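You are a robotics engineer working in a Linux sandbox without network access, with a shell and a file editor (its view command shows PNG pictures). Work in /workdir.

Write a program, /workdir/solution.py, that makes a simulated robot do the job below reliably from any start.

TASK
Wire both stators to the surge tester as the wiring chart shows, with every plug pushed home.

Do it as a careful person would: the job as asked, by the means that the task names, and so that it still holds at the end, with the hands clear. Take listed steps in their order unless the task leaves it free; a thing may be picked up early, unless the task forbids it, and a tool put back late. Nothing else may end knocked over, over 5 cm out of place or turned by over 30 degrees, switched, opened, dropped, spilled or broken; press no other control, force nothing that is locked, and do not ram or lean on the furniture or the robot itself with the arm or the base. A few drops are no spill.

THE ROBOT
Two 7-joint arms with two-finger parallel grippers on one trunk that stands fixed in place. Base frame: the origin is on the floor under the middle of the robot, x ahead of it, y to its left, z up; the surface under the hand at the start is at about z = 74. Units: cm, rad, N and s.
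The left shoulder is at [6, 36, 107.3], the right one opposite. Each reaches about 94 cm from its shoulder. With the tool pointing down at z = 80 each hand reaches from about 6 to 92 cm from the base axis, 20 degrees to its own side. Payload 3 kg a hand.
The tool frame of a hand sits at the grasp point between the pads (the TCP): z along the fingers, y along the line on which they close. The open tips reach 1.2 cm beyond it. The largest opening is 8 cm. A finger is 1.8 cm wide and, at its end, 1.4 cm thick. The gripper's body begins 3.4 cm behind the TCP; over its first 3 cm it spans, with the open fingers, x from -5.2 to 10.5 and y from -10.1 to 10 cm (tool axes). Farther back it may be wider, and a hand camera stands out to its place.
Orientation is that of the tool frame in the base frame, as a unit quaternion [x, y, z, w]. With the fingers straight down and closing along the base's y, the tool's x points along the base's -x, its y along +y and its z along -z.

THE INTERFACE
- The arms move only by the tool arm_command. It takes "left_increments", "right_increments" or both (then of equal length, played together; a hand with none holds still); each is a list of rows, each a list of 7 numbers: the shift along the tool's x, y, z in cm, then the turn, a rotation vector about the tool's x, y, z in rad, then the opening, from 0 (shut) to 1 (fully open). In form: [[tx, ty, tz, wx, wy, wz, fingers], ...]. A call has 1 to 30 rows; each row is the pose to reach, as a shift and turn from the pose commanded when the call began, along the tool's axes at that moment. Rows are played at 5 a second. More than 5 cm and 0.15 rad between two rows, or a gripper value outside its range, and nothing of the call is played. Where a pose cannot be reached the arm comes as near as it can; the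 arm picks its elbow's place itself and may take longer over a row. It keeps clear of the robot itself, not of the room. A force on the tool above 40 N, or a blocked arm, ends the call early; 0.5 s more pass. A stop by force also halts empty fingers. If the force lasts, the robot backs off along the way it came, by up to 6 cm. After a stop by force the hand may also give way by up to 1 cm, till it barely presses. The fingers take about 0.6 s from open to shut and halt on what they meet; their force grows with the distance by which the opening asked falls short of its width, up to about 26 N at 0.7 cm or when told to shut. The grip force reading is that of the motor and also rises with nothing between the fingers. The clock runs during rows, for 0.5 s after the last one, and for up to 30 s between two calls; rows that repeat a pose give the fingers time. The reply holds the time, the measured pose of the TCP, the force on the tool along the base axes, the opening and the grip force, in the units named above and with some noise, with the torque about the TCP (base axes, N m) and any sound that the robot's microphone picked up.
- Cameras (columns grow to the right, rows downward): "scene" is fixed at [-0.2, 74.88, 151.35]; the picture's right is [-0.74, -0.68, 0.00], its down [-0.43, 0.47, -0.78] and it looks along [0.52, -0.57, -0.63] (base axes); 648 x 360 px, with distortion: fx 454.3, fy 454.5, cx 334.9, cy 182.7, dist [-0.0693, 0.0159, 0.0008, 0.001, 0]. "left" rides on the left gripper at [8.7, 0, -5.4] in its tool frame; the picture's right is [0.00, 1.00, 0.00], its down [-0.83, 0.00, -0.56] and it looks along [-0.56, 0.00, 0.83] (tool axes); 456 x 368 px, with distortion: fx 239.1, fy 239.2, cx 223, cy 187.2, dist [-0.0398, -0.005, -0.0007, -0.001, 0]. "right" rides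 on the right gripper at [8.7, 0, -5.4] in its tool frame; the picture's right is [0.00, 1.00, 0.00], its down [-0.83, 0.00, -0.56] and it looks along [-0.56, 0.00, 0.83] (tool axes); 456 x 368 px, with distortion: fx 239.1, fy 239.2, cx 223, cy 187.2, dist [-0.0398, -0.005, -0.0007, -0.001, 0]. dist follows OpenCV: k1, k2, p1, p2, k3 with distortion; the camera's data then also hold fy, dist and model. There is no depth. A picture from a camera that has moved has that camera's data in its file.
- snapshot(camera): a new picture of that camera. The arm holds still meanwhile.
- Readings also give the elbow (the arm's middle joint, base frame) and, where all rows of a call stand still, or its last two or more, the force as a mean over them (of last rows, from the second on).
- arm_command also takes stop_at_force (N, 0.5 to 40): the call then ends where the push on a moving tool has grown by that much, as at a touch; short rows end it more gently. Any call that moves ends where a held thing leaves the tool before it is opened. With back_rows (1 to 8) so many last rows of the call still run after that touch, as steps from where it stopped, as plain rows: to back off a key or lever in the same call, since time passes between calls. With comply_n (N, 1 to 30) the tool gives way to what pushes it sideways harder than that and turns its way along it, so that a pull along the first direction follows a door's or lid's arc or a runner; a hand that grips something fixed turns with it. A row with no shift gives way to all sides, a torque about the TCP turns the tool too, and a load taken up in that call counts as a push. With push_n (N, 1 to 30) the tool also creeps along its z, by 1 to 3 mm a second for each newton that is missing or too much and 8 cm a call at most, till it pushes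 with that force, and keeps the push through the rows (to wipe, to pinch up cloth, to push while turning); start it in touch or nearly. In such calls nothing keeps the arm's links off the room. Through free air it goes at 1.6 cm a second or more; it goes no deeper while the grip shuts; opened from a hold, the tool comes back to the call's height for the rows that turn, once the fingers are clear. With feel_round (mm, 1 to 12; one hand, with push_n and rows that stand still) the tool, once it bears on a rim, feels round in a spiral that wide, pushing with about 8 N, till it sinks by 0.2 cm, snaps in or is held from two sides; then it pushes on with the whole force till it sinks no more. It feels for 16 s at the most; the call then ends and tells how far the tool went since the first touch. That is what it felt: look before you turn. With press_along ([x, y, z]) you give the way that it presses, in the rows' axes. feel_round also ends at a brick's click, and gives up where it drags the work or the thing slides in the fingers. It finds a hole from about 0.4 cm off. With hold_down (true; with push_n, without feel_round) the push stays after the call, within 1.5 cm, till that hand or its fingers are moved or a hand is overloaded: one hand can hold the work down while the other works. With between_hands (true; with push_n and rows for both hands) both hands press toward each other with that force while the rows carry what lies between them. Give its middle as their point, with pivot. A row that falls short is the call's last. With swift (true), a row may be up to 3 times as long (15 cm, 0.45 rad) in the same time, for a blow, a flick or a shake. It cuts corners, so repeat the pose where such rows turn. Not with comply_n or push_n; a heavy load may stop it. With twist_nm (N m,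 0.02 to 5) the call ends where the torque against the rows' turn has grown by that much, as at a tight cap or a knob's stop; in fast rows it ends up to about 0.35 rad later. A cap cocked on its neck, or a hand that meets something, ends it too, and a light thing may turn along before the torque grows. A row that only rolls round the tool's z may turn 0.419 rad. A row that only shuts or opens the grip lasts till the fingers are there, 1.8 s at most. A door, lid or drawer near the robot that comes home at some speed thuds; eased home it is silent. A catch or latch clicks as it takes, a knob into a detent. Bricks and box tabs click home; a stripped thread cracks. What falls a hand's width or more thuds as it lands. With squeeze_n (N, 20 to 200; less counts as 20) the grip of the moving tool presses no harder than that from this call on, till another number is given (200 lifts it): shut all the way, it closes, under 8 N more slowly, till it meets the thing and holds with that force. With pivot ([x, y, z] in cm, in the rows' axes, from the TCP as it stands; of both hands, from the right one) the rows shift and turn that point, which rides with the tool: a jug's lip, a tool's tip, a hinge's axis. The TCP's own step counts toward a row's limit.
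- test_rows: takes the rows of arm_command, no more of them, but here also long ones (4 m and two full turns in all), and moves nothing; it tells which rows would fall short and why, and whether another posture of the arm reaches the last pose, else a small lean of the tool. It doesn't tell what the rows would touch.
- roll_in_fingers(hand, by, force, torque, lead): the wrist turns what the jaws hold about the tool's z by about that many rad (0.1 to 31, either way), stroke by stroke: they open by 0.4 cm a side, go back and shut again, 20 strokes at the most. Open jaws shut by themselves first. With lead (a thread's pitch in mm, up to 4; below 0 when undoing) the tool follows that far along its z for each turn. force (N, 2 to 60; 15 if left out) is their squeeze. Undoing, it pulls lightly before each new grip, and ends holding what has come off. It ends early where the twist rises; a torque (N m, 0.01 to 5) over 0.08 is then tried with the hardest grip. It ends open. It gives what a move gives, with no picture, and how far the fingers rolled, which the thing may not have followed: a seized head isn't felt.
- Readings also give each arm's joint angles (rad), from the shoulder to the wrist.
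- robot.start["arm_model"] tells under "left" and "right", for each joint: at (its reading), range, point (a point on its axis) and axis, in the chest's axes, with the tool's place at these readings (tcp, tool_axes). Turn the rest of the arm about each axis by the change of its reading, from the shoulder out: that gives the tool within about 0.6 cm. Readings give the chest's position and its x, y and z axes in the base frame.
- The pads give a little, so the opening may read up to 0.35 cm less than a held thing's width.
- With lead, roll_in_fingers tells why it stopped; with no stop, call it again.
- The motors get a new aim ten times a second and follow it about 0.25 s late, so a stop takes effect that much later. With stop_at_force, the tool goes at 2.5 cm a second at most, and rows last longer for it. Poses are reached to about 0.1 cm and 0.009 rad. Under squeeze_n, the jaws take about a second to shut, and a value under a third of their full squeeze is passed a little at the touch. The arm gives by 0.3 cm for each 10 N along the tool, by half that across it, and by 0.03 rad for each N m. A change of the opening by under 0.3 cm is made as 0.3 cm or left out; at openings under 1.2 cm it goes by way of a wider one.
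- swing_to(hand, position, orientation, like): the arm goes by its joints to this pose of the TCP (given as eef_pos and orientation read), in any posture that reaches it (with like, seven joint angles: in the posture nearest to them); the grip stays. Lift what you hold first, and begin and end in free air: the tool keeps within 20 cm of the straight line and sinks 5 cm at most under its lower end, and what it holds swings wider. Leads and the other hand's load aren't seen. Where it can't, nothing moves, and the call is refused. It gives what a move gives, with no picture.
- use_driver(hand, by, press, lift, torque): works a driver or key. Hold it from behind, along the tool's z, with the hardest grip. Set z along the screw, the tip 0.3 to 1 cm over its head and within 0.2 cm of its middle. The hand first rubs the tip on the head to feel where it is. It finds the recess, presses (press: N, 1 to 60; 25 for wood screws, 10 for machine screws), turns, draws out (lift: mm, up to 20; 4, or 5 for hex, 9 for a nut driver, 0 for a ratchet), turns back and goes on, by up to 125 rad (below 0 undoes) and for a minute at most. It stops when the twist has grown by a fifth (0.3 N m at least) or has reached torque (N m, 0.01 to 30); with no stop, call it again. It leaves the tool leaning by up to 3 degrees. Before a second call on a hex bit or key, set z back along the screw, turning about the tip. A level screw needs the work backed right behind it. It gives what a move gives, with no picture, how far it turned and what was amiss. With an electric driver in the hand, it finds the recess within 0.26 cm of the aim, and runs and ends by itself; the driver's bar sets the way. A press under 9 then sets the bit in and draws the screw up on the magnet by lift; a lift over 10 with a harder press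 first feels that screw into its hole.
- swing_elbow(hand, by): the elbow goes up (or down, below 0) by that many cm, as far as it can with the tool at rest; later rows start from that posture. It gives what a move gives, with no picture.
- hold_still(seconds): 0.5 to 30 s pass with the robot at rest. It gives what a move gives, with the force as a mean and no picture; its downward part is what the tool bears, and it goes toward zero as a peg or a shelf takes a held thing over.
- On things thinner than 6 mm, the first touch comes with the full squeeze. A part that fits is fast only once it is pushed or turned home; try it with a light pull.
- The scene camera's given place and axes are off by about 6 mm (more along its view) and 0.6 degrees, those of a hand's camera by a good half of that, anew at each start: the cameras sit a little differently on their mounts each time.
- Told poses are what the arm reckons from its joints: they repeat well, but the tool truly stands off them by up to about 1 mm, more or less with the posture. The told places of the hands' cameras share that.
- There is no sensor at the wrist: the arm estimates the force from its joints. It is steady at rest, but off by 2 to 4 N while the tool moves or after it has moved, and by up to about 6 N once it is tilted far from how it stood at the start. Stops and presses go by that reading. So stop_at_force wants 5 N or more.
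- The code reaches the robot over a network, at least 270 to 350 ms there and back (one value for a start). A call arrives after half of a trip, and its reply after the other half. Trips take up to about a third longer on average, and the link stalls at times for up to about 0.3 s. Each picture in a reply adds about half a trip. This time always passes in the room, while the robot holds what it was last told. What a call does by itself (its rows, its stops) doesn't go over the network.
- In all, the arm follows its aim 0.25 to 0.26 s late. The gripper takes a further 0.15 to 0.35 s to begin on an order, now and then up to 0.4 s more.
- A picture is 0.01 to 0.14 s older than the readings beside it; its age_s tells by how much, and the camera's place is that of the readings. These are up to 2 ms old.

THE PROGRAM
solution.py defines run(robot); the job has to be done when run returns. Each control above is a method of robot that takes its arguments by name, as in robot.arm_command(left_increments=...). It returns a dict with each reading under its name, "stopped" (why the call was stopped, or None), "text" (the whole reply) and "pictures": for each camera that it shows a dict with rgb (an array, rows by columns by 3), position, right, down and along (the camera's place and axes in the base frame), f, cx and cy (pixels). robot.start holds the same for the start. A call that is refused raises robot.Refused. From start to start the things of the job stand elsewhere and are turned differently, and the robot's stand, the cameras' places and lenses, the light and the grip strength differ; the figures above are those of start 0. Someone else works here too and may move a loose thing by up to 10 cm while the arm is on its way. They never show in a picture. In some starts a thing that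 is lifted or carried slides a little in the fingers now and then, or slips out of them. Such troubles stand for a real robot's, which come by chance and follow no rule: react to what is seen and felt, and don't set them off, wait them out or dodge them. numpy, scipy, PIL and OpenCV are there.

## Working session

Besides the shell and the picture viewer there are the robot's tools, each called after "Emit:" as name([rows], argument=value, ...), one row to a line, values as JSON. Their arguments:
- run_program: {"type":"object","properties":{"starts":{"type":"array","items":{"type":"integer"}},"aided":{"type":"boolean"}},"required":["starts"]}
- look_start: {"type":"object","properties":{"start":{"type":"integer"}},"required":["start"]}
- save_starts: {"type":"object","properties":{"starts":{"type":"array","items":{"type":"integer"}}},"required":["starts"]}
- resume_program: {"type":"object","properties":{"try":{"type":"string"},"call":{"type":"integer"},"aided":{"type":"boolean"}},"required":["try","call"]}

Start 0 reads:
t: 0.0
left_eef_pos: [52.21, 45.73, 108.21]
left_orientation: [0.0, 1.0, 0.0, 0.0]
left_contact_force: [0.0, 0.0, 0.0]
left_ft_torque: [0.0, 0.0, 0.0]
left_gripper_width: 8.0
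left_grip_force: 0.0
left_joint angles: [-0.246, -0.232, 0.037, 2.3, 0.01, 1.075, -0.215]
left_elbow: [6.81, 35.9, 139.91]
right_eef_pos: [64.6, -1.82, 105.75]
right_orientation: [0.0, 1.0, 0.0, 0.001]
right_contact_force: [0.0, 0.0, 0.0]
right_ft_torque: [0.0, 0.0, 0.0]
right_gripper_width: 8.0
right_grip_force: 0.1
right_joint angles: [0.452, 0.415, 0.093, 1.534, -0.04, 1.192, 0.552]
right_elbow: [23.89, -26.51, 132.9]
chest position: [-0.01, 0.01, 107.3]
chest axes: [[1.0, 0.0, 0.0], [0.0, 1.0, 0.0], [0.0, 0.0, 1.0]]
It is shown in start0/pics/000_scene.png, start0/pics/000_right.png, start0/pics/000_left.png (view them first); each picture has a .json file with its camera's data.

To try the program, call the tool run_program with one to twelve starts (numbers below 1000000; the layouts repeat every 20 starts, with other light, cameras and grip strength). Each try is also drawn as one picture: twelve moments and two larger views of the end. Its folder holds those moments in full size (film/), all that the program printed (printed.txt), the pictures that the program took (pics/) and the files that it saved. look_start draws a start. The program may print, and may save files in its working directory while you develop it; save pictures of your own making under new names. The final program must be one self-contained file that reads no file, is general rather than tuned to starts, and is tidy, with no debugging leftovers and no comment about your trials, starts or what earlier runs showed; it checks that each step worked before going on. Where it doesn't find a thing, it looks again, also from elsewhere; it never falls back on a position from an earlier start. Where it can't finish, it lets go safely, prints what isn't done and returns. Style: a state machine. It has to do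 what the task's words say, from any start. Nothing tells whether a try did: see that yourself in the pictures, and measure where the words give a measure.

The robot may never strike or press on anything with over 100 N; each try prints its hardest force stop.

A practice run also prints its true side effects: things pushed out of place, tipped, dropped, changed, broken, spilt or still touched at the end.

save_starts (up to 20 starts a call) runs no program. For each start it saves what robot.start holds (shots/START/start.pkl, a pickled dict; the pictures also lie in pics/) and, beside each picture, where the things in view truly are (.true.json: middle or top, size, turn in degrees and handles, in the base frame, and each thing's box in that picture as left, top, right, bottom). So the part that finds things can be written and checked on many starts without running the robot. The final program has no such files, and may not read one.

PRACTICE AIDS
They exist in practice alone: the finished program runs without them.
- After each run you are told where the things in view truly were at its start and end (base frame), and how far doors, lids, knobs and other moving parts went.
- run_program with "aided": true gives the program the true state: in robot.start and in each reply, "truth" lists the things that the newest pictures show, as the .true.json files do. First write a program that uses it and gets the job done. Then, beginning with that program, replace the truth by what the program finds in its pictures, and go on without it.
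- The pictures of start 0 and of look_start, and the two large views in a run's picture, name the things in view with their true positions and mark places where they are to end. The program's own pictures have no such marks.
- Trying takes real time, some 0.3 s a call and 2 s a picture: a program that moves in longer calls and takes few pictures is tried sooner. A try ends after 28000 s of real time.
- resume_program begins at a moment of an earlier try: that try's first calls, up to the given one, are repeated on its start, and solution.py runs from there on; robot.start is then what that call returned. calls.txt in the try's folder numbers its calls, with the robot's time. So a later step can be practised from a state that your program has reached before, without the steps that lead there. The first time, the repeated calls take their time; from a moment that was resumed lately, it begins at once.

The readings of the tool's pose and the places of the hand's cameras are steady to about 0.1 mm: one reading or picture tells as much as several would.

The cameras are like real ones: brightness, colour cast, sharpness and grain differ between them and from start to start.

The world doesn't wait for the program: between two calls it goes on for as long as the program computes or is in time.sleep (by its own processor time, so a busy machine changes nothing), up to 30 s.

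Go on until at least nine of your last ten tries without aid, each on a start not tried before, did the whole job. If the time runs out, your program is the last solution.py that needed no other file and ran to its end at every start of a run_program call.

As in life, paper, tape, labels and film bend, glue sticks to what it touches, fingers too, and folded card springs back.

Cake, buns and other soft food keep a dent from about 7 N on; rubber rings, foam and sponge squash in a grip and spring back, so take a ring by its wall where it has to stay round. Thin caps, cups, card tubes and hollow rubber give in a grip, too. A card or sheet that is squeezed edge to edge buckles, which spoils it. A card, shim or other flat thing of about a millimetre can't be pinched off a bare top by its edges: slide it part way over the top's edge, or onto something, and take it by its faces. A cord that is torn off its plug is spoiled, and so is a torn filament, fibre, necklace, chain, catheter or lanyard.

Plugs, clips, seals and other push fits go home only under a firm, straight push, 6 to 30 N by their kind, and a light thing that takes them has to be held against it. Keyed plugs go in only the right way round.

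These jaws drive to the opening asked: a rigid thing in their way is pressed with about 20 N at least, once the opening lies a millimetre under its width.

```bash
cd /workdir; ls -laR . | head -50; cat start0/pics/*.json; nproc; free -g; python3 -c "import cv2, scipy, numpy; print(cv2.__version__, scipy.__version__, numpy.__version__)"
```

```text
.:
total 16
drwxr-xr-x  4 agent agent 4096 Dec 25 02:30 .
drwxr-xr-x 22 root  root  4096 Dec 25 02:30 ..
drwxr-xr-x  2 agent agent 4096 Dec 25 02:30 pics
drwxr-xr-x  3 agent agent 4096 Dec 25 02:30 start0

./pics:
total 8
drwxr-xr-x 2 agent agent 4096 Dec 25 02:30 .
drwxr-xr-x 4 agent agent 4096 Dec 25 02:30 ..

./start0:
total 12
drwxr-xr-x 3 agent agent 4096 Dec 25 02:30 .
drwxr-xr-x 4 agent agent 4096 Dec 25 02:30 ..
drwxr-xr-x 2 agent agent 4096 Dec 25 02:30 pics

./start0/pics:
total 836
drwxr-xr-x 2 agent agent   4096 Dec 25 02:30 .
drwxr-xr-x 3 agent agent   4096 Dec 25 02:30 ..
-rw-r--r-- 1 agent agent    274 Jan  1  1970 000_left.json
-rw-r--r-- 1 agent agent 235473 Jan  1  1970 000_left.png
-rw-r--r-- 1 agent agent    273 Jan  1  1970 000_right.json
-rw-r--r-- 1 agent agent 241405 Jan  1  1970 000_right.png
-rw-r--r-- 1 agent agent    273 Jan  1  1970 000_scene.json
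-rw-r--r-- 1 agent agent 355510 Jan  1  1970 000_scene.png
{"position": [43.56, 45.74, 113.47], "right": [0.0003, 1.0, -0.0001], "down": [0.8269, -0.0001, 0.5623], "along": [0.5623, -0.0002, -0.8269], "f": 239.1, "cx": 223.0, "cy": 187.2, "fy": 239.2, "dist": [-0.0398, -0.005, -0.0007, -0.001, 0], "model": "radial", "age_s": 0.037}{"position": [55.92, -1.84, 111.14], "right": [-0.0002, 1.0, 0.0013], "down": [0.8258, -0.0005, 0.5639], "along": [0.5639, 0.0012, -0.8258], "f": 239.1, "cx": 223.0, "cy": 187.2, "fy": 239.2, "dist": [-0.0398, -0.005, -0.0007, -0.001, 0], "model": "radial", "age_s": 0.042}{"position": [-0.2, 74.88, 151.35], "right": [-0.7373, -0.6756, 0.0], "down": [-0.4266, 0.4656, -0.7754], "along": [0.5238, -0.5717, -0.6315], "f": 454.3, "cx": 334.9, "cy": 182.7, "fy": 454.5, "dist": [-0.0693, 0.0159, 0.0008, 0.001, 0], "model": "radial", "age_s": 0.046}2
               total        used        free      shared  buff/cache   available
Mem:               3           0           3           0           0           3
Swap:              0           0           0
4.12.0 1.16.1 2.3.5
```

View /workdir/start0/pics/000_scene.png

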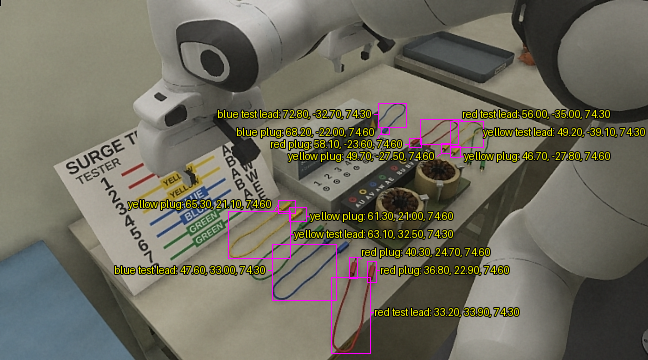

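View /workdir/start0/pics/000_right.png

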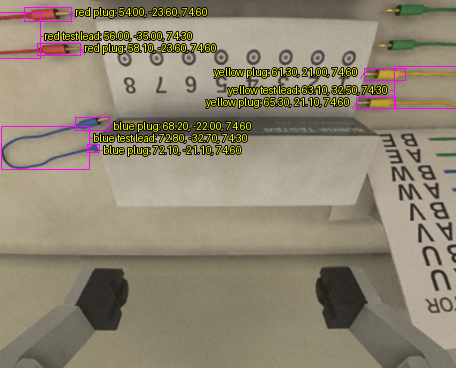

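View /workdir/start0/pics/000_left.png

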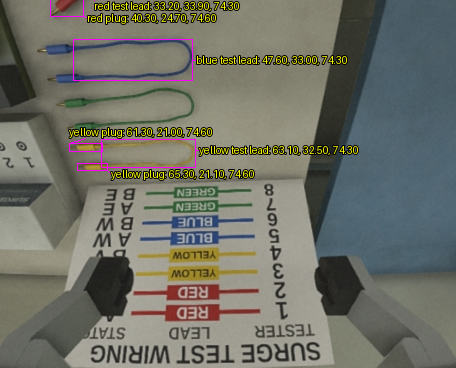

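Emit:
save_starts(starts=[0,1,2,3,4,5,6,7,8,9,10,11,12,13,14,15,16,17,18,19])

```text
shots/0: start.pkl, pics/000_scene.true.json, pics/000_right.true.json, pics/000_left.true.json
shots/1: start.pkl, pics/000_scene.true.json, pics/000_right.true.json, pics/000_left.true.json
shots/2: start.pkl, pics/000_scene.true.json, pics/000_right.true.json, pics/000_left.true.json
shots/3: start.pkl, pics/000_scene.true.json, pics/000_right.true.json, pics/000_left.true.json
shots/4: start.pkl, pics/000_scene.true.json, pics/000_right.true.json, pics/000_left.true.json
shots/5: start.pkl, pics/000_scene.true.json, pics/000_right.true.json, pics/000_left.true.json
shots/6: start.pkl, pics/000_scene.true.json, pics/000_right.true.json, pics/000_left.true.json
shots/7: start.pkl, pics/000_scene.true.json, pics/000_right.true.json, pics/000_left.true.json
shots/8: start.pkl, pics/000_scene.true.json, pics/000_right.true.json, pics/000_left.true.json
shots/9: start.pkl, pics/000_scene.true.json, pics/000_right.true.json, pics/000_left.true.json
shots/10: start.pkl, pics/000_scene.true.json, pics/000_right.true.json, pics/000_left.true.json
shots/11: start.pkl, pics/000_scene.true.json, pics/000_right.true.json, pics/000_left.true.json
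shots/12: start.pkl, pics/000_scene.true.json, pics/000_right.true.json, pics/000_left.true.json
shots/13: start.pkl, pics/000_scene.true.json, pics/000_right.true.json, pics/000_left.true.json
shots/14: start.pkl, pics/000_scene.true.json, pics/000_right.true.json, pics/000_left.true.json
shots/15: start.pkl, pics/000_scene.true.json, pics/000_right.true.json, pics/000_left.true.json
shots/16: start.pkl, pics/000_scene.true.json, pics/000_right.true.json, pics/000_left.true.json
shots/17: start.pkl, pics/000_scene.true.json, pics/000_right.true.json, pics/000_left.true.json
shots/18: start.pkl, pics/000_scene.true.json, pics/000_right.true.json, pics/000_left.true.json
shots/19: start.pkl, pics/000_scene.true.json, pics/000_right.true.json, pics/000_left.true.json
```

```bash
cd /workdir; ls shots/0 shots/0/pics; cat shots/0/pics/000_scene.true.json; echo; python3 -c "
import pickle
d=pickle.load(open('shots/0/start.pkl','rb'))
for k,v in d.items():
    if k=='pictures':
        for c,p in v.items(): print(c,{a:(b if a!='rgb' else b.shape) for a,b in p.items()})
    else: print(k,repr(v))
"
python3 -c "
from PIL import Image
for j in range(3):
    im=Image.new('RGB',(648*2,360*4))
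    for i in range(8):
        s=j*8+i
        if s<20: im.paste(Image.open(f'shots/{s}/pics/000_scene.png'),((i%2)*648,(i//2)*360))
    im.save(f'/tmp/m{j}.png')
"
```

```text
shots/0:
pics
start.pkl

shots/0/pics:
000_left.json
000_left.png
000_left.true.json
000_right.json
000_right.png
000_right.true.json
000_scene.json
000_scene.png
000_scene.true.json
{"time_s": 0.0, "things": [{"name": "red test lead", "centre": [33.2, 33.9, 74.3], "corners": [[39.1, 27.1, 74.6], [30.9, 41.1, 74.2], [28.3, 39.8, 74.2], [35.5, 25.2, 74.6]], "top_z": 74.6, "box": [331, 277, 370, 353]}, {"name": "red plug", "centre": [36.8, 22.9, 74.6], "size": [1.2, 1.2, 5.8], "yaw": 128.0, "tilt": 90, "foot_top_z": [74.0, 75.2], "box": [367, 261, 376, 282]}, {"name": "red plug", "centre": [40.3, 24.7, 74.6], "size": [1.2, 1.2, 5.8], "yaw": 133.0, "tilt": 90, "foot_top_z": [74.0, 75.2], "box": [349, 257, 357, 278]}, {"name": "red test lead", "centre": [56.0, -35.0, 74.3], "corners": [[57.7, -42.1, 74.2], [58.1, -26.3, 74.6], [54.0, -26.3, 74.6], [54.1, -41.7, 74.2]], "top_z": 74.6, "box": [420, 119, 458, 144]}, {"name": "red plug", "centre": [54.0, -23.6, 74.6], "size": [1.2, 1.2, 5.8], "yaw": 92.0, "tilt": 90, "foot_top_z": [74.0, 75.2]}, {"name": "red plug", "centre": [58.1, -23.6, 74.6], "size": [1.2, 1.2, 5.8], "yaw": 93.0, "tilt": 90, "foot_top_z": [74.0, 75.2], "box": [409, 138, 421, 147]}, {"name": "yellow test lead", "centre": [49.2, -39.1, 74.3], "corners": [[51.1, -46.5, 74.2], [50.0, -30.2, 74.6], [47.0, -30.5, 74.6], [47.9, -46.3, 74.2]], "top_z": 74.6, "box": [450, 121, 483, 147]}, {"name": "yellow plug", "centre": [46.7, -27.8, 74.6], "size": [1.2, 1.2, 5.8], "yaw": 154.0, "tilt": 90, "foot_top_z": [74.0, 75.2], "box": [450, 146, 460, 157]}, {"name": "yellow plug", "centre": [49.7, -27.5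, 74.6], "size": [1.2, 1.2, 5.8], "yaw": 97.0, "tilt": 90, "foot_top_z": [74.0, 75.2], "box": [441, 143, 450, 153]}, {"name": "yellow test lead", "centre": [63.1, 32.5, 74.3], "corners": [[65.3, 23.8, 74.6], [64.1, 39.8, 74.2], [61.6, 39.9, 74.2], [61.3, 23.7, 74.6]], "top_z": 74.6, "box": [228, 211, 290, 258]}, {"name": "yellow plug", "centre": [61.3, 21.0, 74.6], "size": [1.2, 1.2, 5.8], "yaw": 96.0, "tilt": 90, "foot_top_z": [74.0, 75.2], "box": [289, 207, 306, 221]}, {"name": "yellow plug", "centre": [65.3, 21.1, 74.6], "size": [1.2, 1.2, 5.8], "yaw": 88.0, "tilt": 90, "foot_top_z": [74.0, 75.2], "box": [278, 200, 295, 213]}, {"name": "blue test lead", "centre": [72.8, -32.7, 74.3], "corners": [[75.8, -39.7, 74.2], [72.7, -23.7, 74.6], [68.8, -24.6, 74.6], [72.9, -39.7, 74.2]], "top_z": 74.6, "box": [378, 103, 406, 127]}, {"name": "blue plug", "centre": [68.2, -22.0, 74.6], "size": [1.2, 1.2, 5.8], "yaw": 97.0, "tilt": 90, "foot_top_z": [74.0, 75.2], "box": [381, 127, 389, 134]}, {"name": "blue plug", "centre": [72.1, -21.1, 74.6], "size": [1.2, 1.2, 5.8], "yaw": 108.0, "tilt": 90, "foot_top_z": [74.0, 75.2]}, {"name": "blue test lead", "centre": [47.6, 33.0, 74.3], "corners": [[49.9, 24.3, 74.6], [48.8, 40.3, 74.2], [45.9, 40.6, 74.2], [45.9, 24.2, 74.6]], "top_z": 74.6, "box": [272, 244, 336, 300]}]}
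stopped None
text 't: 0.0\nleft_eef_pos: [52.21, 45.73, 108.21]\nleft_orientation: [0.0, 1.0, 0.0, 0.0]\nleft_contact_force: [0.0, 0.0, 0.0]\nleft_ft_torque: [0.0, 0.0, 0.0]\nleft_gripper_width: 8.0\nleft_grip_force: 0.0\nleft_joint angles: [-0.246, -0.232, 0.037, 2.3, 0.01, 1.075, -0.215]\nleft_elbow: [6.81, 35.9, 139.91]\nright_eef_pos: [64.6, -1.82, 105.75]\nright_orientation: [0.0, 1.0, 0.0, 0.001]\nright_contact_force: [0.0, 0.0, 0.0]\nright_ft_torque: [0.0, 0.0, 0.0]\nright_gripper_width: 8.0\nright_grip_force: 0.1\nright_joint angles: [0.452, 0.415, 0.093, 1.534, -0.04, 1.192, 0.552]\nright_elbow: [23.89, -26.51, 132.9]\nchest position: [-0.01, 0.01, 107.3]\nchest axes: [[1.0, 0.0, 0.0], [0.0, 1.0, 0.0], [0.0, 0.0, 1.0]]'
t 0.0
left_eef_pos [52.21, 45.73, 108.21]
left_orientation [0.0, 1.0, 0.0, 0.0]
left_contact_force [0.0, 0.0, 0.0]
left_ft_torque [0.0, 0.0, 0.0]
left_gripper_width 8.0
left_grip_force 0.0
left_joint angles [-0.246, -0.232, 0.037, 2.3, 0.01, 1.075, -0.215]
left_elbow [6.81, 35.9, 139.91]
right_eef_pos [64.6, -1.82, 105.75]
right_orientation [0.0, 1.0, 0.0, 0.001]
right_contact_force [0.0, 0.0, 0.0]
right_ft_torque [0.0, 0.0, 0.0]
right_gripper_width 8.0
right_grip_force 0.1
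right_joint angles [0.452, 0.415, 0.093, 1.534, -0.04, 1.192, 0.552]
right_elbow [23.89, -26.51, 132.9]
chest position [-0.01, 0.01, 107.3]
chest axes [[1.0, 0.0, 0.0], [0.0, 1.0, 0.0], [0.0, 0.0, 1.0]]
scene {'position': array([ -0.2 ,  74.88, 151.35]), 'right': array([-0.7373, -0.6756,  0.    ]), 'down': array([-0.4266,  0.4656, -0.7754]), 'along': array([ 0.5238, -0.5717, -0.6315]), 'f': 454.3, 'cx': 334.9, 'cy': 182.7, 'fy': 454.5, 'dist': array([-0.0693,  0.0159,  0.0008,  0.001 ,  0.    ]), 'model': 'radial', 'age_s': 0.046, 'rgb': (360, 648, 3)}
right {'position': array([ 55.92,  -1.84, 111.14]), 'right': array([-2.0e-04,  1.0e+00,  1.3e-03]), 'down': array([ 8.258e-01, -5.000e-04,  5.639e-01]), 'along': array([ 0.5639,  0.0012, -0.8258]), 'f': 239.1, 'cx': 223.0, 'cy': 187.2, 'fy': 239.2, 'dist': array([-0.0398, -0.005 , -0.0007, -0.001 ,  0.    ]), 'model': 'radial', 'age_s': 0.042, 'rgb': (368, 456, 3)}
left {'position': array([ 43.56,  45.74, 113.47]), 'right': array([ 3.e-04,  1.e+00, -1.e-04]), 'down': array([ 8.269e-01, -1.000e-04,  5.623e-01]), 'along': array([ 5.623e-01, -2.000e-04, -8.269e-01]), 'f': 239.1, 'cx': 223.0, 'cy': 187.2, 'fy': 239.2, 'dist': array([-0.0398, -0.005 , -0.0007, -0.001 ,  0.    ]), 'model': 'radial', 'age_s': 0.037, 'rgb': (368, 456, 3)}
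arm_model {'left': {'at': [-0.24644, -0.23283, 0.03665, 2.30017, 0.01012, 1.0746, -0.21537], 'range': [[-2.86234, 2.86234], [-1.72788, 1.72788], [-2.86234, 2.86234], [0.10472, 3.03687], [-2.86234, 2.86234], [-0.57596, 3.12414], [-3.64774, 2.07694]], 'point': [[6.0, 36.0, 0.0], [6.0, 36.0, 0.0], [-1.07, 34.22, 30.75], [6.78, 35.88, 32.65], [43.62, 43.86, 21.61], [43.62, 43.86, 21.61], [52.21, 45.74, 10.9]], 'axis': [[0.0, 0.0, -1.0], [-0.2439, 0.9698, 0.0], [0.2238, 0.0563, -0.973], [-0.2091, 0.9779, 0.0085], [-0.8589, -0.1878, 0.4764], [-0.2138, 0.9769, -0.0004], [0.0003, 0.0005, 1.0]], 'slides': [False, False, False, False, False, False, False], 'tcp': [52.21, 45.73, 0.9], 'tool_axes': [[-1.0, -0.0001, 0.0003], [-0.0001, 1.0, -0.0005], [-0.0003, -0.0005, -1.0]]}, 'right': {'at': [0.45187, 0.41574, 0.09268, 1.53345, -0.04014, 1.19258, 0.55117], 'range': [[-2.86234, 2.86234], [-1.72788, 1.72788], [-2.86234, 2.86234], [0.10472, 3.03687], [-2.86234, 2.86234], [-0.57596, 3.12414], [-3.64774, 2.07694]], 'point': [[6.0, -36.0, 0.0], [6.0, -36.0, 0.0], [17.48, -30.43, 28.91], [23.91, -26.46, 25.59], [57.08, -6.44, 19.14], [57.08, -6.44, 19.14], [64.59, -1.82, 8.45]], 'axis': [[0.0, 0.0, 1.0], [-0.4367, 0.8996, 0.0], [0.3634, 0.1764, 0.9148], [-0.511, 0.8588, 0.0374], [0.7921, 0.4873, -0.3677], [-0.524, 0.8517, 0.0], [0.0014, 0.0008, -1.0]], 'slides': [False, False, False, False, False, False, False], 'tcp': [64.6, -1.81, -1.55], 'tool_axes': [[-1.0, -0.0004, -0.0014], [-0.0004, 1.0, 0.0008], [0.0014, 0.0008, -1.0]]}}
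```

View /tmp/m0.png

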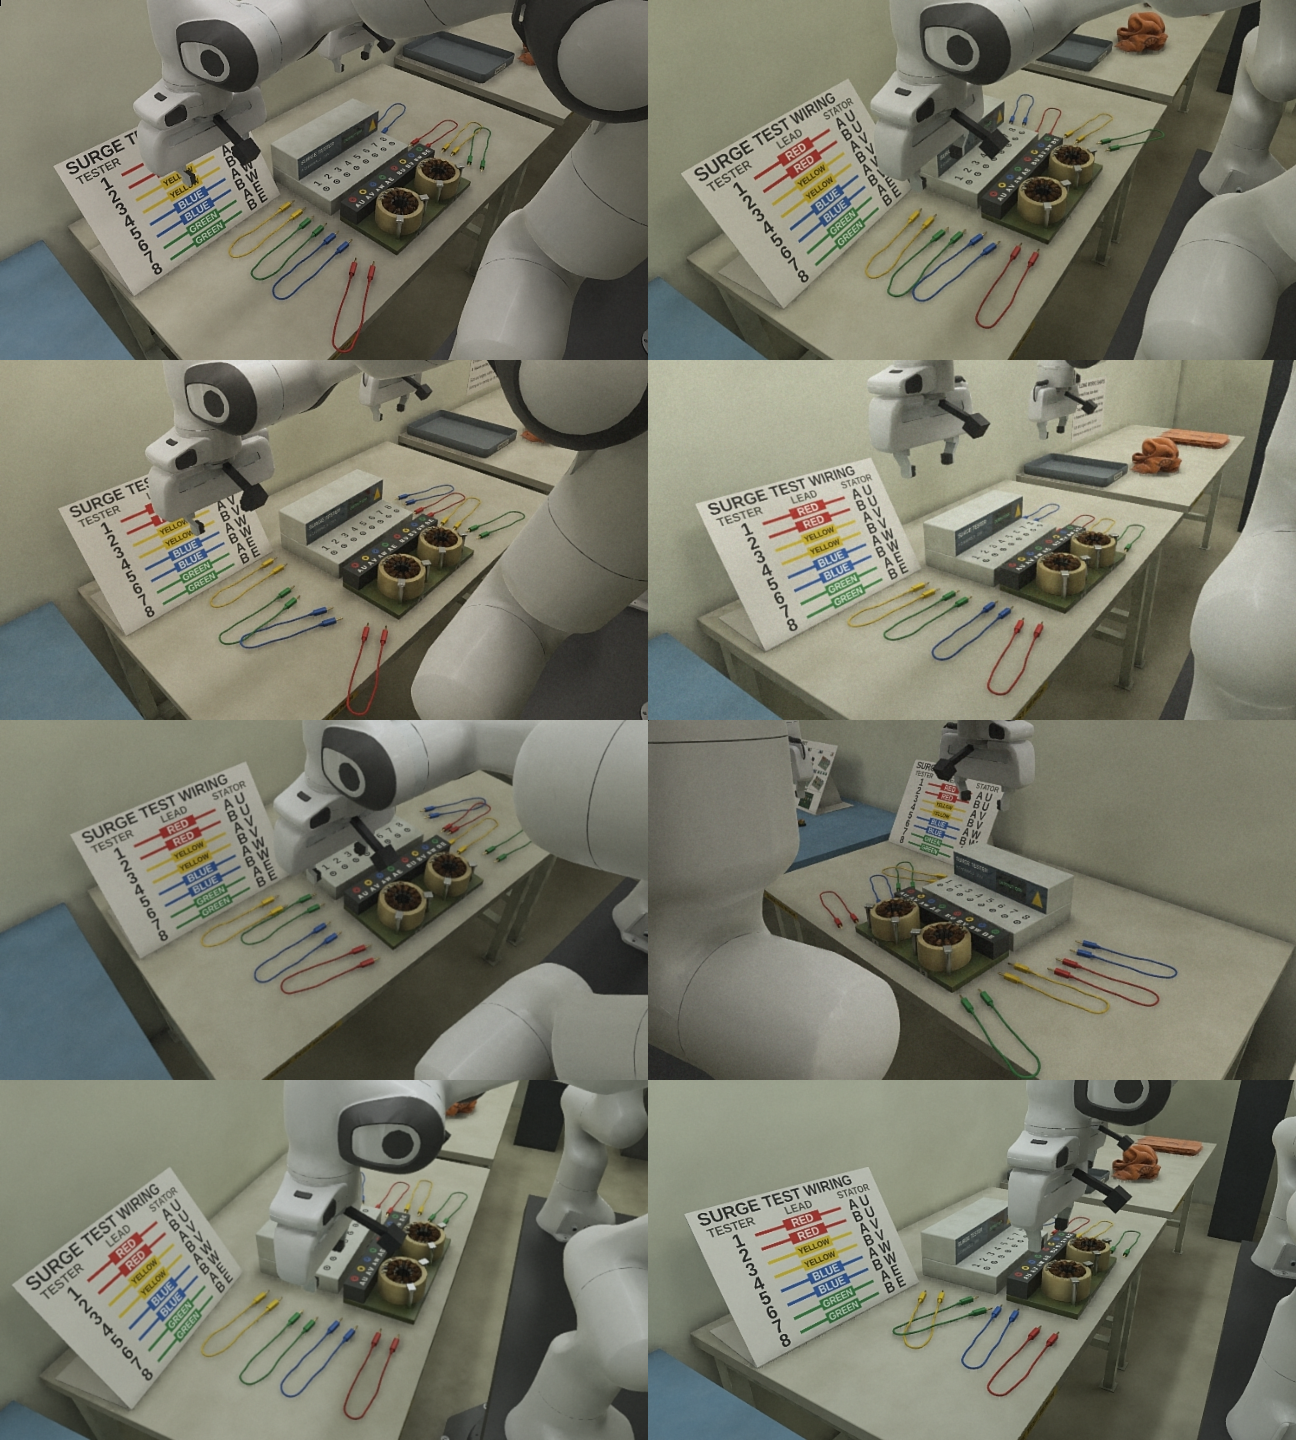

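View /tmp/m1.png

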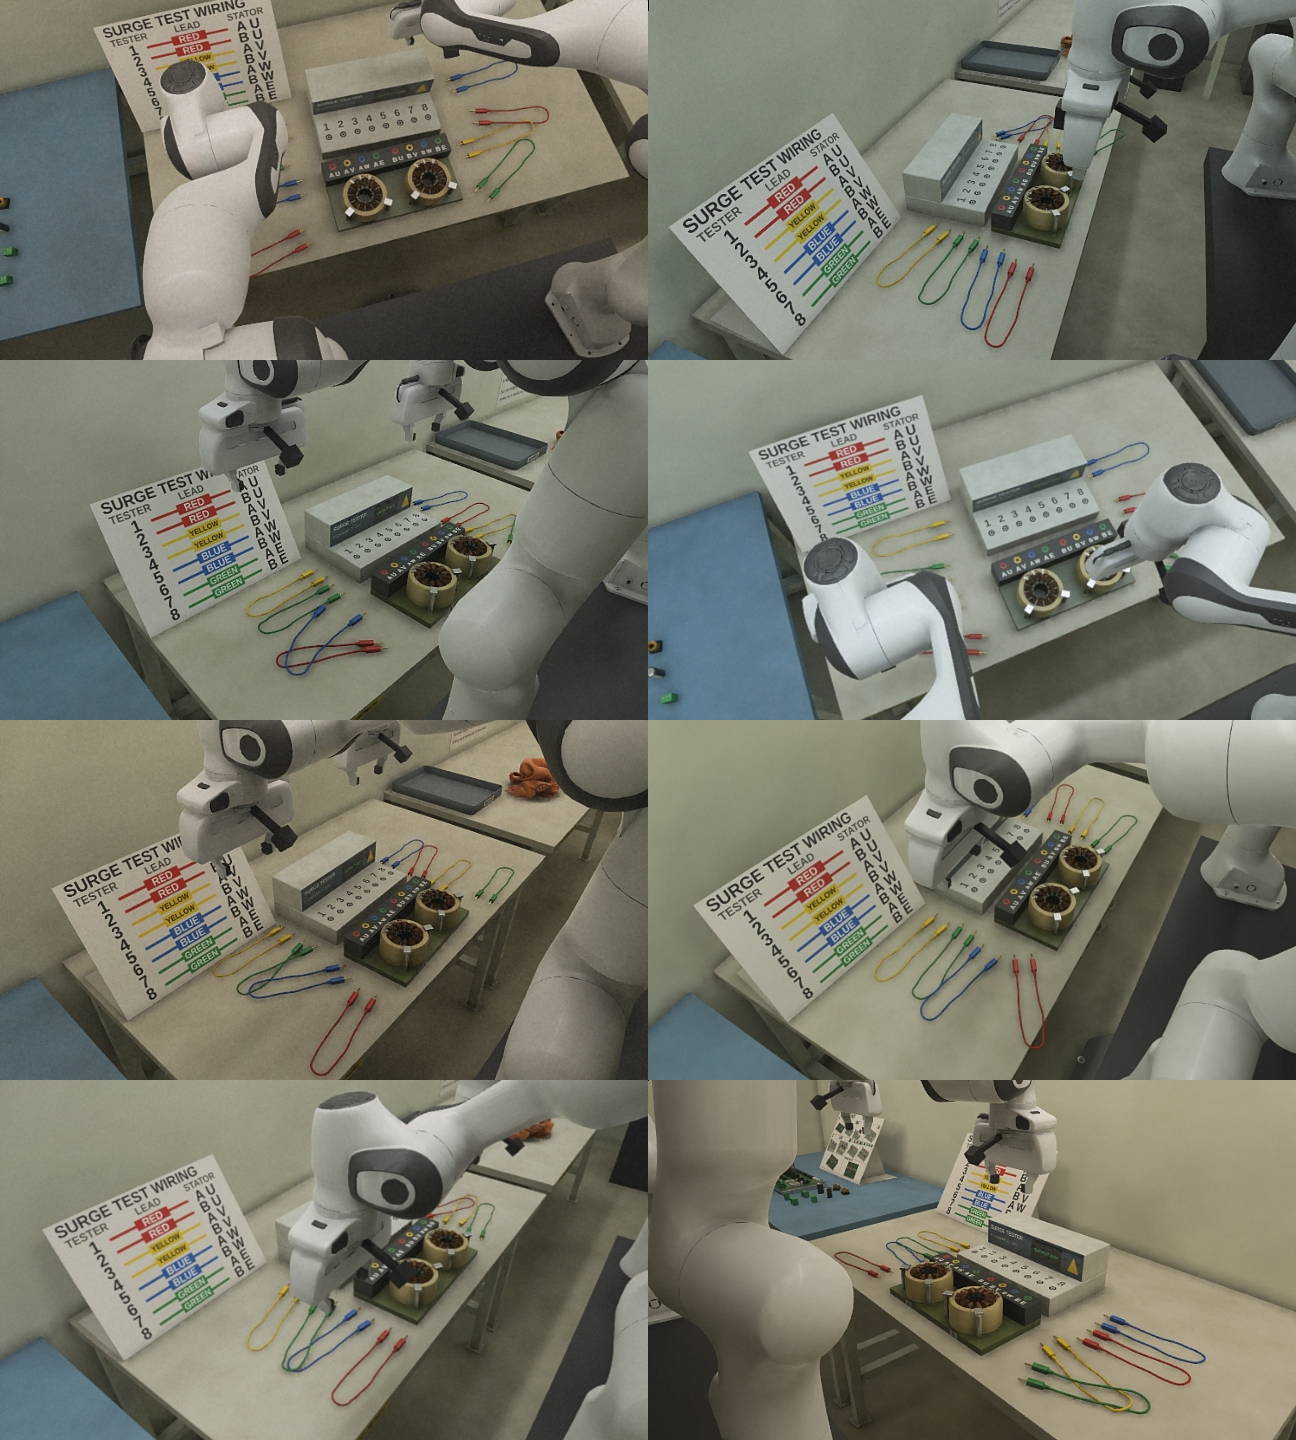

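View /tmp/m2.png

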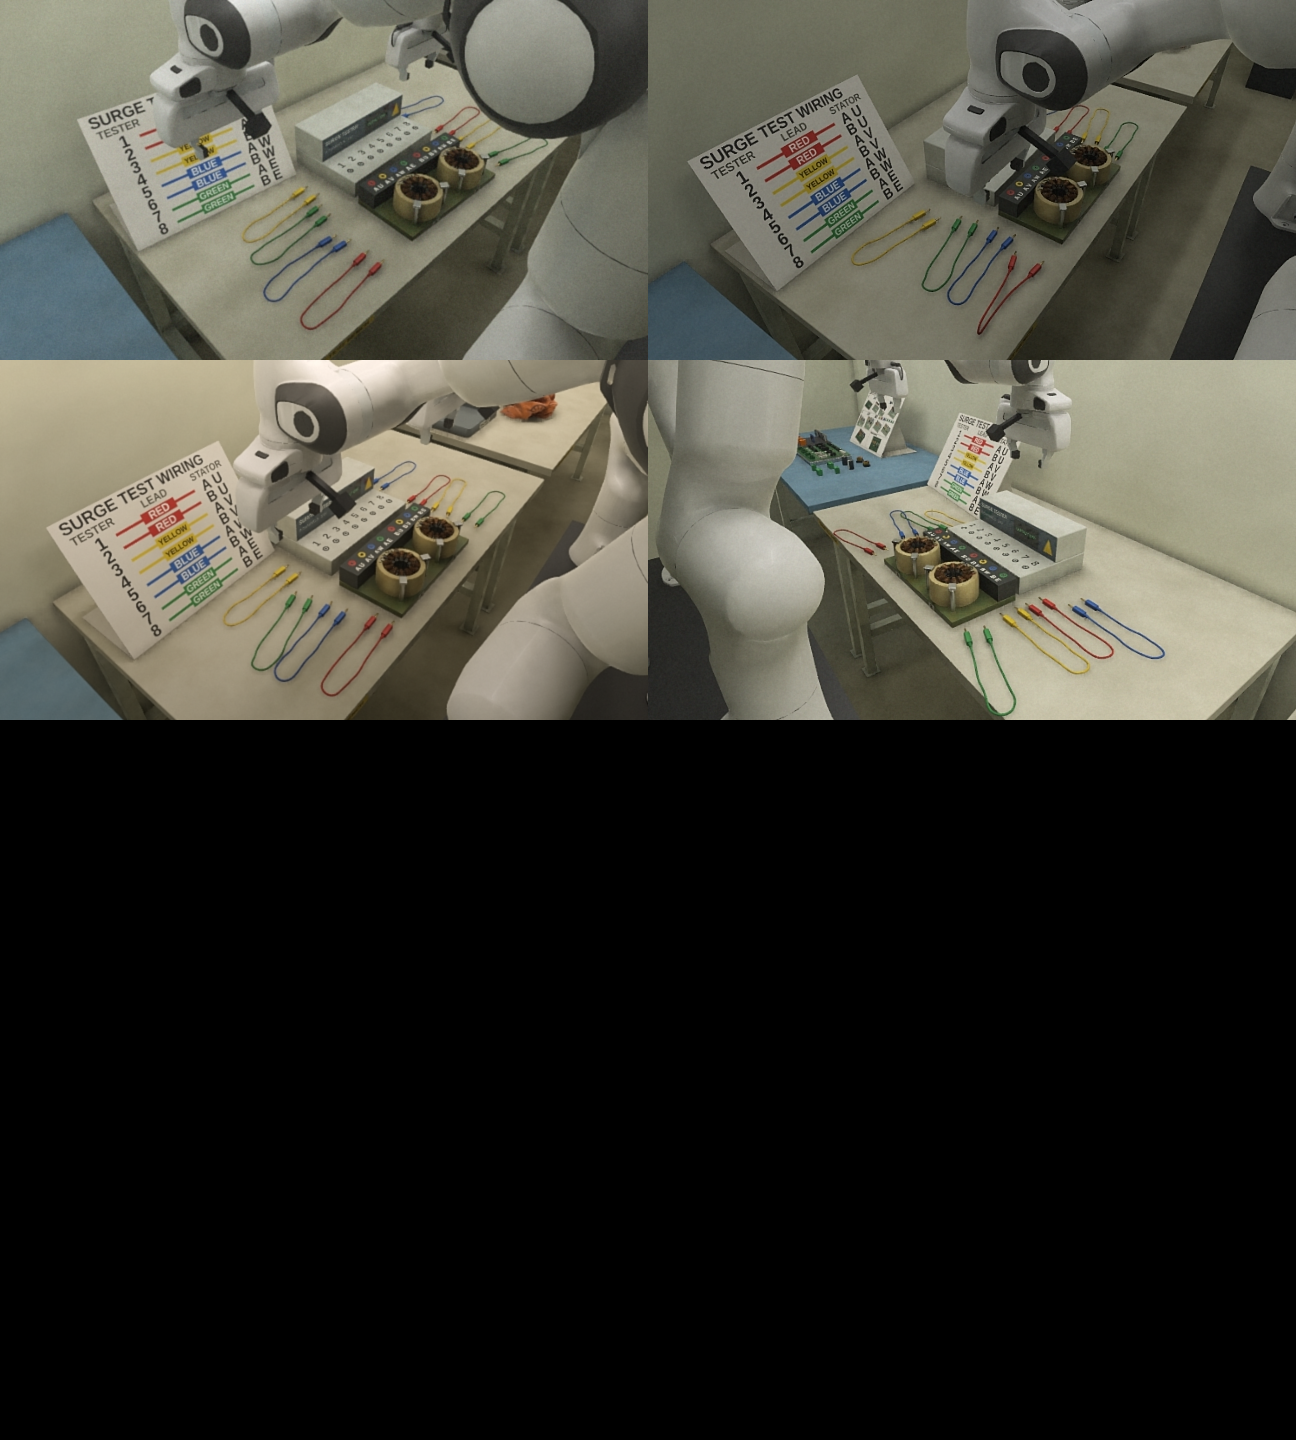

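```bash
cd /workdir; python3 -c "
import json,glob,pickle
names=set()
for s in range(20):
    d=pickle.load(open(f'shots/{s}/start.pkl','rb'))
    th={}
    for f in glob.glob(f'shots/{s}/pics/*.true.json'):
        for t in json.load(open(f))['things']:
            th[(t['name'],tuple(t['centre']))]=t; names.add(t['name'])
    print(s,d['left_eef_pos'],d['right_eef_pos'],d['chest position'],d['pictures']['left']['rgb'].shape,d['pictures']['left']['f'],d['pictures']['scene']['rgb'].shape)
    print('   ',' '.join(f\"{k[0][0]}({k[1][0]:.0f},{k[1][1]:.0f},{k[1][2]:.1f};{t['yaw']:.0f})\" for k,t in sorted(th.items(),key=lambda kv:(kv[0][1][1]>0,kv[0][1][0])) if 'plug' in k[0]))
print(names)
"
```

```text
0 [52.21, 45.73, 108.21] [64.6, -1.82, 105.75] [-0.01, 0.01, 107.3] (368, 456, 3) 239.1 (360, 648, 3)
    y(47,-28,74.6;154) y(50,-28,74.6;97) r(54,-24,74.6;92) r(58,-24,74.6;93) b(68,-22,74.6;97) b(72,-21,74.6;108) r(37,23,74.6;128) r(40,25,74.6;133) y(61,21,74.6;96) y(65,21,74.6;88)
1 [44.75, 32.53, 106.31] [60.06, -16.6, 109.5] [0.02, -0.0, 107.3] (368, 456, 3) 239.1 (360, 648, 3)
    y(46,-35,74.6;84) y(50,-36,74.6;74) r(54,-31,74.6;106) r(58,-30,74.6;106) b(64,-36,74.6;102) b(68,-35,74.6;113) r(37,13,74.6;96) r(41,14,74.6;98) y(62,16,74.6;92) y(66,16,74.6;92)
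2 [49.98, 41.55, 109.05] [60.89, -15.5, 108.46] [-0.0, -0.01, 107.31] (368, 456, 3) 239.1 (360, 648, 3)
    y(45,-30,74.6;106) y(49,-29,74.6;96) r(54,-29,74.6;84) r(58,-29,74.6;85) b(63,-32,74.6;65) b(67,-33,74.6;77) r(34,18,74.6;-155) r(38,20,74.6;-159) y(68,18,74.6;96) y(72,18,74.6;88)
3 [55.8, 25.08, 109.35] [60.32, -27.08, 105.78] [0.01, 0.02, 107.31] (368, 456, 3) 239.1 (360, 648, 3)
    y(50,-37,74.6;98) y(54,-37,74.6;88) r(58,-37,74.6;93) r(62,-37,74.6;93) b(72,-40,74.6;83) b(76,-40,74.6;95) r(43,10,74.6;105) r(47,11,74.6;107) y(70,11,74.6;83) y(74,10,74.6;75)
4 [40.43, 32.52, 110.66] [60.62, -13.42, 102.33] [0.01, -0.0, 107.3] (368, 456, 3) 239.1 (360, 648, 3)
    y(52,-22,74.6;99) y(56,-22,74.6;87) r(59,-28,74.6;49) r(61,-27,74.6;20) b(67,-29,74.6;23) b(70,-30,74.6;114) r(41,23,74.6;76) r(45,22,74.6;78) y(67,29,74.6;88) y(71,28,74.6;83)
5 [46.32, 39.8, 103.85] [58.83, -11.96, 108.21] [0.0, 0.01, 107.3] (368, 456, 3) 239.1 (360, 648, 3)
    y(56,-22,74.6;105) y(60,-21,74.6;95) r(64,-28,74.6;103) r(68,-28,74.6;103) b(73,-28,74.6;98) b(77,-27,74.6;110) r(44,22,74.6;76) r(48,21,74.6;79) y(76,22,74.6;-161) y(79,23,74.6;-161)
6 [44.62, 43.84, 107.48] [48.14, -5.84, 100.19] [-0.03, -0.01, 107.3] (368, 456, 3) 239.1 (360, 648, 3)
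    y(45,-25,74.6;99) y(49,-25,74.6;89) r(53,-21,74.6;90) r(57,-21,74.6;90) b(63,-24,74.6;103) b(67,-23,74.6;115) r(37,26,74.6;91) r(41,26,74.6;93) y(66,26,74.6;81) y(70,25,74.6;73)
7 [42.9, 43.08, 102.34] [53.58, -1.51, 101.27] [0.0, 0.0, 107.31] (368, 456, 3) 239.1 (360, 648, 3)
    y(56,-22,74.6;91) y(60,-23,74.6;81) r(63,-22,74.6;89) r(67,-22,74.6;90) b(77,-17,74.6;62) b(81,-18,74.6;74) r(46,30,74.6;90) r(50,30,74.6;92) y(74,28,74.6;-65) y(78,30,74.6;-45)
8 [51.65, 36.94, 100.87] [66.94, -12.28, 102.17] [-0.01, -0.01, 107.29] (368, 456, 3) 239.1 (360, 648, 3)
    y(46,-22,74.6;169) y(50,-22,74.6;174) r(55,-29,74.6;-104) r(58,-29,74.6;87) b(66,-26,74.6;89) b(70,-26,74.6;101) r(34,27,74.6;105) r(38,28,74.6;108) y(63,25,74.6;105) y(67,26,74.6;97)
9 [46.34, 25.58, 109.3] [48.0, -7.24, 100.98] [-0.01, -0.02, 107.32] (368, 456, 3) 239.1 (360, 648, 3)
    y(61,-31,74.6;108) y(64,-30,74.6;94) r(67,-30,74.6;-117) r(73,-31,74.6;-100) b(78,-31,74.6;-39) b(80,-32,74.6;-27) r(54,21,74.6;93) r(58,21,74.6;95) y(77,18,74.6;81) y(80,17,74.6;73)
10 [53.91, 39.87, 109.49] [48.48, -0.34, 109.42] [0.01, -0.0, 107.31] (368, 456, 3) 239.1 (360, 648, 3)
    y(42,-22,74.6;0) y(46,-24,74.6;4) r(49,-23,74.6;91) r(53,-23,74.6;92) b(62,-25,74.6;69) b(66,-26,74.6;81) r(33,30,74.6;61) r(35,29,74.6;58) y(57,23,74.6;94) y(61,23,74.6;85)
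11 [55.93, 38.73, 105.51] [47.84, -8.18, 106.84] [-0.0, -0.0, 107.3] (368, 456, 3) 239.1 (360, 648, 3)
    y(60,-27,74.6;88) y(64,-27,74.6;78) r(69,-30,74.6;85) r(73,-31,74.6;85) b(83,-28,74.6;85) b(87,-28,74.6;97) r(49,23,74.6;15) r(53,21,74.6;-10) y(81,19,74.6;90) y(85,19,74.6;82)
12 [57.38, 39.87, 110.47] [65.6, -3.64, 110.03] [0.01, -0.01, 107.3] (368, 456, 3) 239.1 (360, 648, 3)
    y(51,-22,74.6;96) y(55,-22,74.6;86) r(59,-25,74.6;110) r(63,-24,74.6;111) b(69,-24,74.6;84) b(73,-24,74.6;96) r(41,25,74.6;104) r(45,26,74.6;106) y(70,22,74.6;89) y(74,21,74.6;81)
13 [48.9, 29.55, 110.32] [64.04, -11.33, 100.53] [-0.01, -0.01, 107.29] (368, 456, 3) 239.1 (360, 648, 3)
    y(46,-30,74.6;97) y(50,-30,74.6;87) r(54,-33,74.6;106) r(58,-32,74.6;107) b(65,-30,74.6;83) b(69,-30,74.6;95) r(38,18,74.6;135) r(42,20,74.6;138) y(62,20,74.6;87) y(66,19,74.6;79)
14 [46.68, 40.93, 100.7] [48.13, -6.01, 102.68] [0.0, 0.0, 107.32] (368, 456, 3) 239.1 (360, 648, 3)
    y(55,-28,74.6;65) y(59,-26,74.6;-87) r(64,-25,74.6;-19) r(68,-27,74.6;-16) b(75,-24,74.6;98) b(79,-24,74.6;110) r(45,24,74.6;91) r(49,24,74.6;93) y(72,24,74.6;110) y(76,25,74.6;102)
15 [51.91, 28.14, 109.76] [61.51, -16.51, 102.91] [-0.01, 0.0, 107.29] (368, 456, 3) 239.1 (360, 648, 3)
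    y(55,-34,74.6;-7) y(59,-34,74.6;2) r(63,-38,74.6;99) r(67,-38,74.6;100) b(71,-37,74.6;91) b(75,-36,74.6;103) r(47,17,74.6;99) r(51,18,74.6;101) y(72,15,74.6;98) y(76,16,74.6;90)
16 [58.79, 37.38, 107.62] [60.28, -14.77, 101.48] [0.01, 0.0, 107.31] (368, 456, 3) 239.1 (360, 648, 3)
    y(52,-33,74.6;95) y(56,-33,74.6;85) r(60,-34,74.6;97) r(64,-34,74.6;97) b(75,-31,74.6;74) b(79,-32,74.6;86) r(42,18,74.6;97) r(46,18,74.6;99) y(67,13,74.6;99) y(71,14,74.6;91)
17 [46.96, 29.28, 106.8] [57.66, -11.09, 105.65] [0.01, 0.01, 107.31] (368, 456, 3) 239.1 (360, 648, 3)
    y(56,-35,74.6;108) y(60,-34,74.6;98) r(64,-33,74.6;98) r(68,-33,74.6;98) b(76,-36,74.6;66) b(80,-37,74.6;78) r(46,16,74.6;175) r(51,17,74.6;-161) y(73,18,74.6;82) y(77,17,74.6;74)
18 [46.22, 30.45, 105.63] [40.66, -5.47, 109.81] [-0.0, -0.0, 107.31] (368, 456, 3) 239.1 (360, 648, 3)
    y(45,-30,74.6;114) y(50,-30,74.6;90) r(53,-29,74.6;94) r(57,-29,74.6;94) b(67,-30,74.6;81) b(71,-30,74.6;93) r(35,17,74.6;95) r(39,17,74.6;98) y(61,17,74.6;95) y(65,17,74.6;87)
19 [57.9, 37.35, 108.6] [66.27, -15.58, 103.6] [0.01, 0.01, 107.29] (368, 456, 3) 239.1 (360, 648, 3)
    y(51,-29,74.6;96) y(55,-29,74.6;86) r(58,-29,74.6;92) r(62,-29,74.6;93) b(65,-35,74.6;84) b(69,-35,74.6;95) r(39,17,74.6;105) r(43,18,74.6;107) y(67,14,74.6;103) y(71,15,74.6;95)
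{'yellow plug', 'blue test lead', 'yellow test lead', 'blue plug', 'red plug', 'red test lead'}
```

```bash
mkdir -p /workdir/dev; cd /workdir; cat > dev/base.py <<'EOF'
import numpy as np, pickle, time
from scipy.spatial.transform import Rotation as Rot, Slerp

def unit(v):
    v=np.asarray(v,float); return v/np.linalg.norm(v)

def frame(z,x):
    z=unit(z); x=np.asarray(x,float); x=unit(x-z*(x@z)); return np.column_stack([x,np.cross(z,x),z])

def down(yaw=0,tilt=0):
    """tool down; yaw: camera looks toward this heading; tilt>0: camera goes up (looks more straight down)"""
    R=np.array([[-1.,0,0],[0,1,0],[0,0,-1]])
    return Rot.from_euler('z',yaw,degrees=True).as_matrix()@Rot.from_euler('y',tilt,degrees=True).as_matrix()@R

class Arms:
    def __init__(s,robot):
        s.r=robot; s.last=robot.start; s.n=0
    def pose(s,h):
        return np.array(s.last[h+'_eef_pos']),Rot.from_quat(s.last[h+'_orientation']).as_matrix()
    def rows(s,h,p,R,g,step=4.,turn=0.13):
        p0,R0=s.pose(h)
        d=R0.T@(np.asarray(p,float)-p0); w=Rot.from_matrix(R0.T@R).as_rotvec()
        n=max(1,int(np.ceil(max(np.linalg.norm(d)/step,np.linalg.norm(w)/turn))))
        return [list(d*k/n)+list(w*k/n)+[g] for k in range(1,n+1)]
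    def move(s,h,p,R,g=1,step=4.,turn=0.13,**kw):
        while True:
            rows=s.rows(h,p,R,g,step,turn)
            s.last=s.r.arm_command(**{h+'_increments':rows[:30]},**kw)
            if s.last['stopped']: print('STOP',s.last['stopped']); break
            if len(rows)<=30: break
        return s.last
    def snap(s,c,name=None):
        r=s.r.snapshot(camera=c)
        s.n+=1
        pickle.dump(r,open(f'{name or s.n}_{c}.pkl','wb'))
        return r
EOF
cat dev/base.py > solution.py; cat >> solution.py <<'EOF'

def run(robot):
    A=Arms(robot)
    print([a for a in dir(robot) if not a.startswith('_')])
    print(robot.start.get('truth'))
    t=time.time()
    r=A.move('left',[45,35,108],down(0,34))
    print(time.time()-t, r['text'], r['pictures'].keys(), r.keys())
    A.move('right',[50,0,105],down(0,34)); r=A.snap('right'); print(r['text'],r.keys())
    A.snap('left')
    A.move('right',[48,0,93],down(0,34)); A.snap('right')
    A.move('right',[48,-7,90],down(0,20)); A.snap('right')
    A.move('right',[48,5,90],down(0,20)); A.snap('right')
    A.move('right',[48,0,90],down(0,0)); A.snap('right')
    A.move('right',[45,-30,105],down(0,34)); A.snap('right')
    A.move('right',[56,-24,95],down(-90,0));
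    A.move('right',[56,-24,82],down(-90,0)); A.snap('right')
    A.move('right',[56,-22,78],down(-90,0)); A.snap('right'); A.snap('scene')
    A.move('right',[56,-24,95],down(-90,0));
    print(time.time()-t)
EOF
```

```text
(no output)
```

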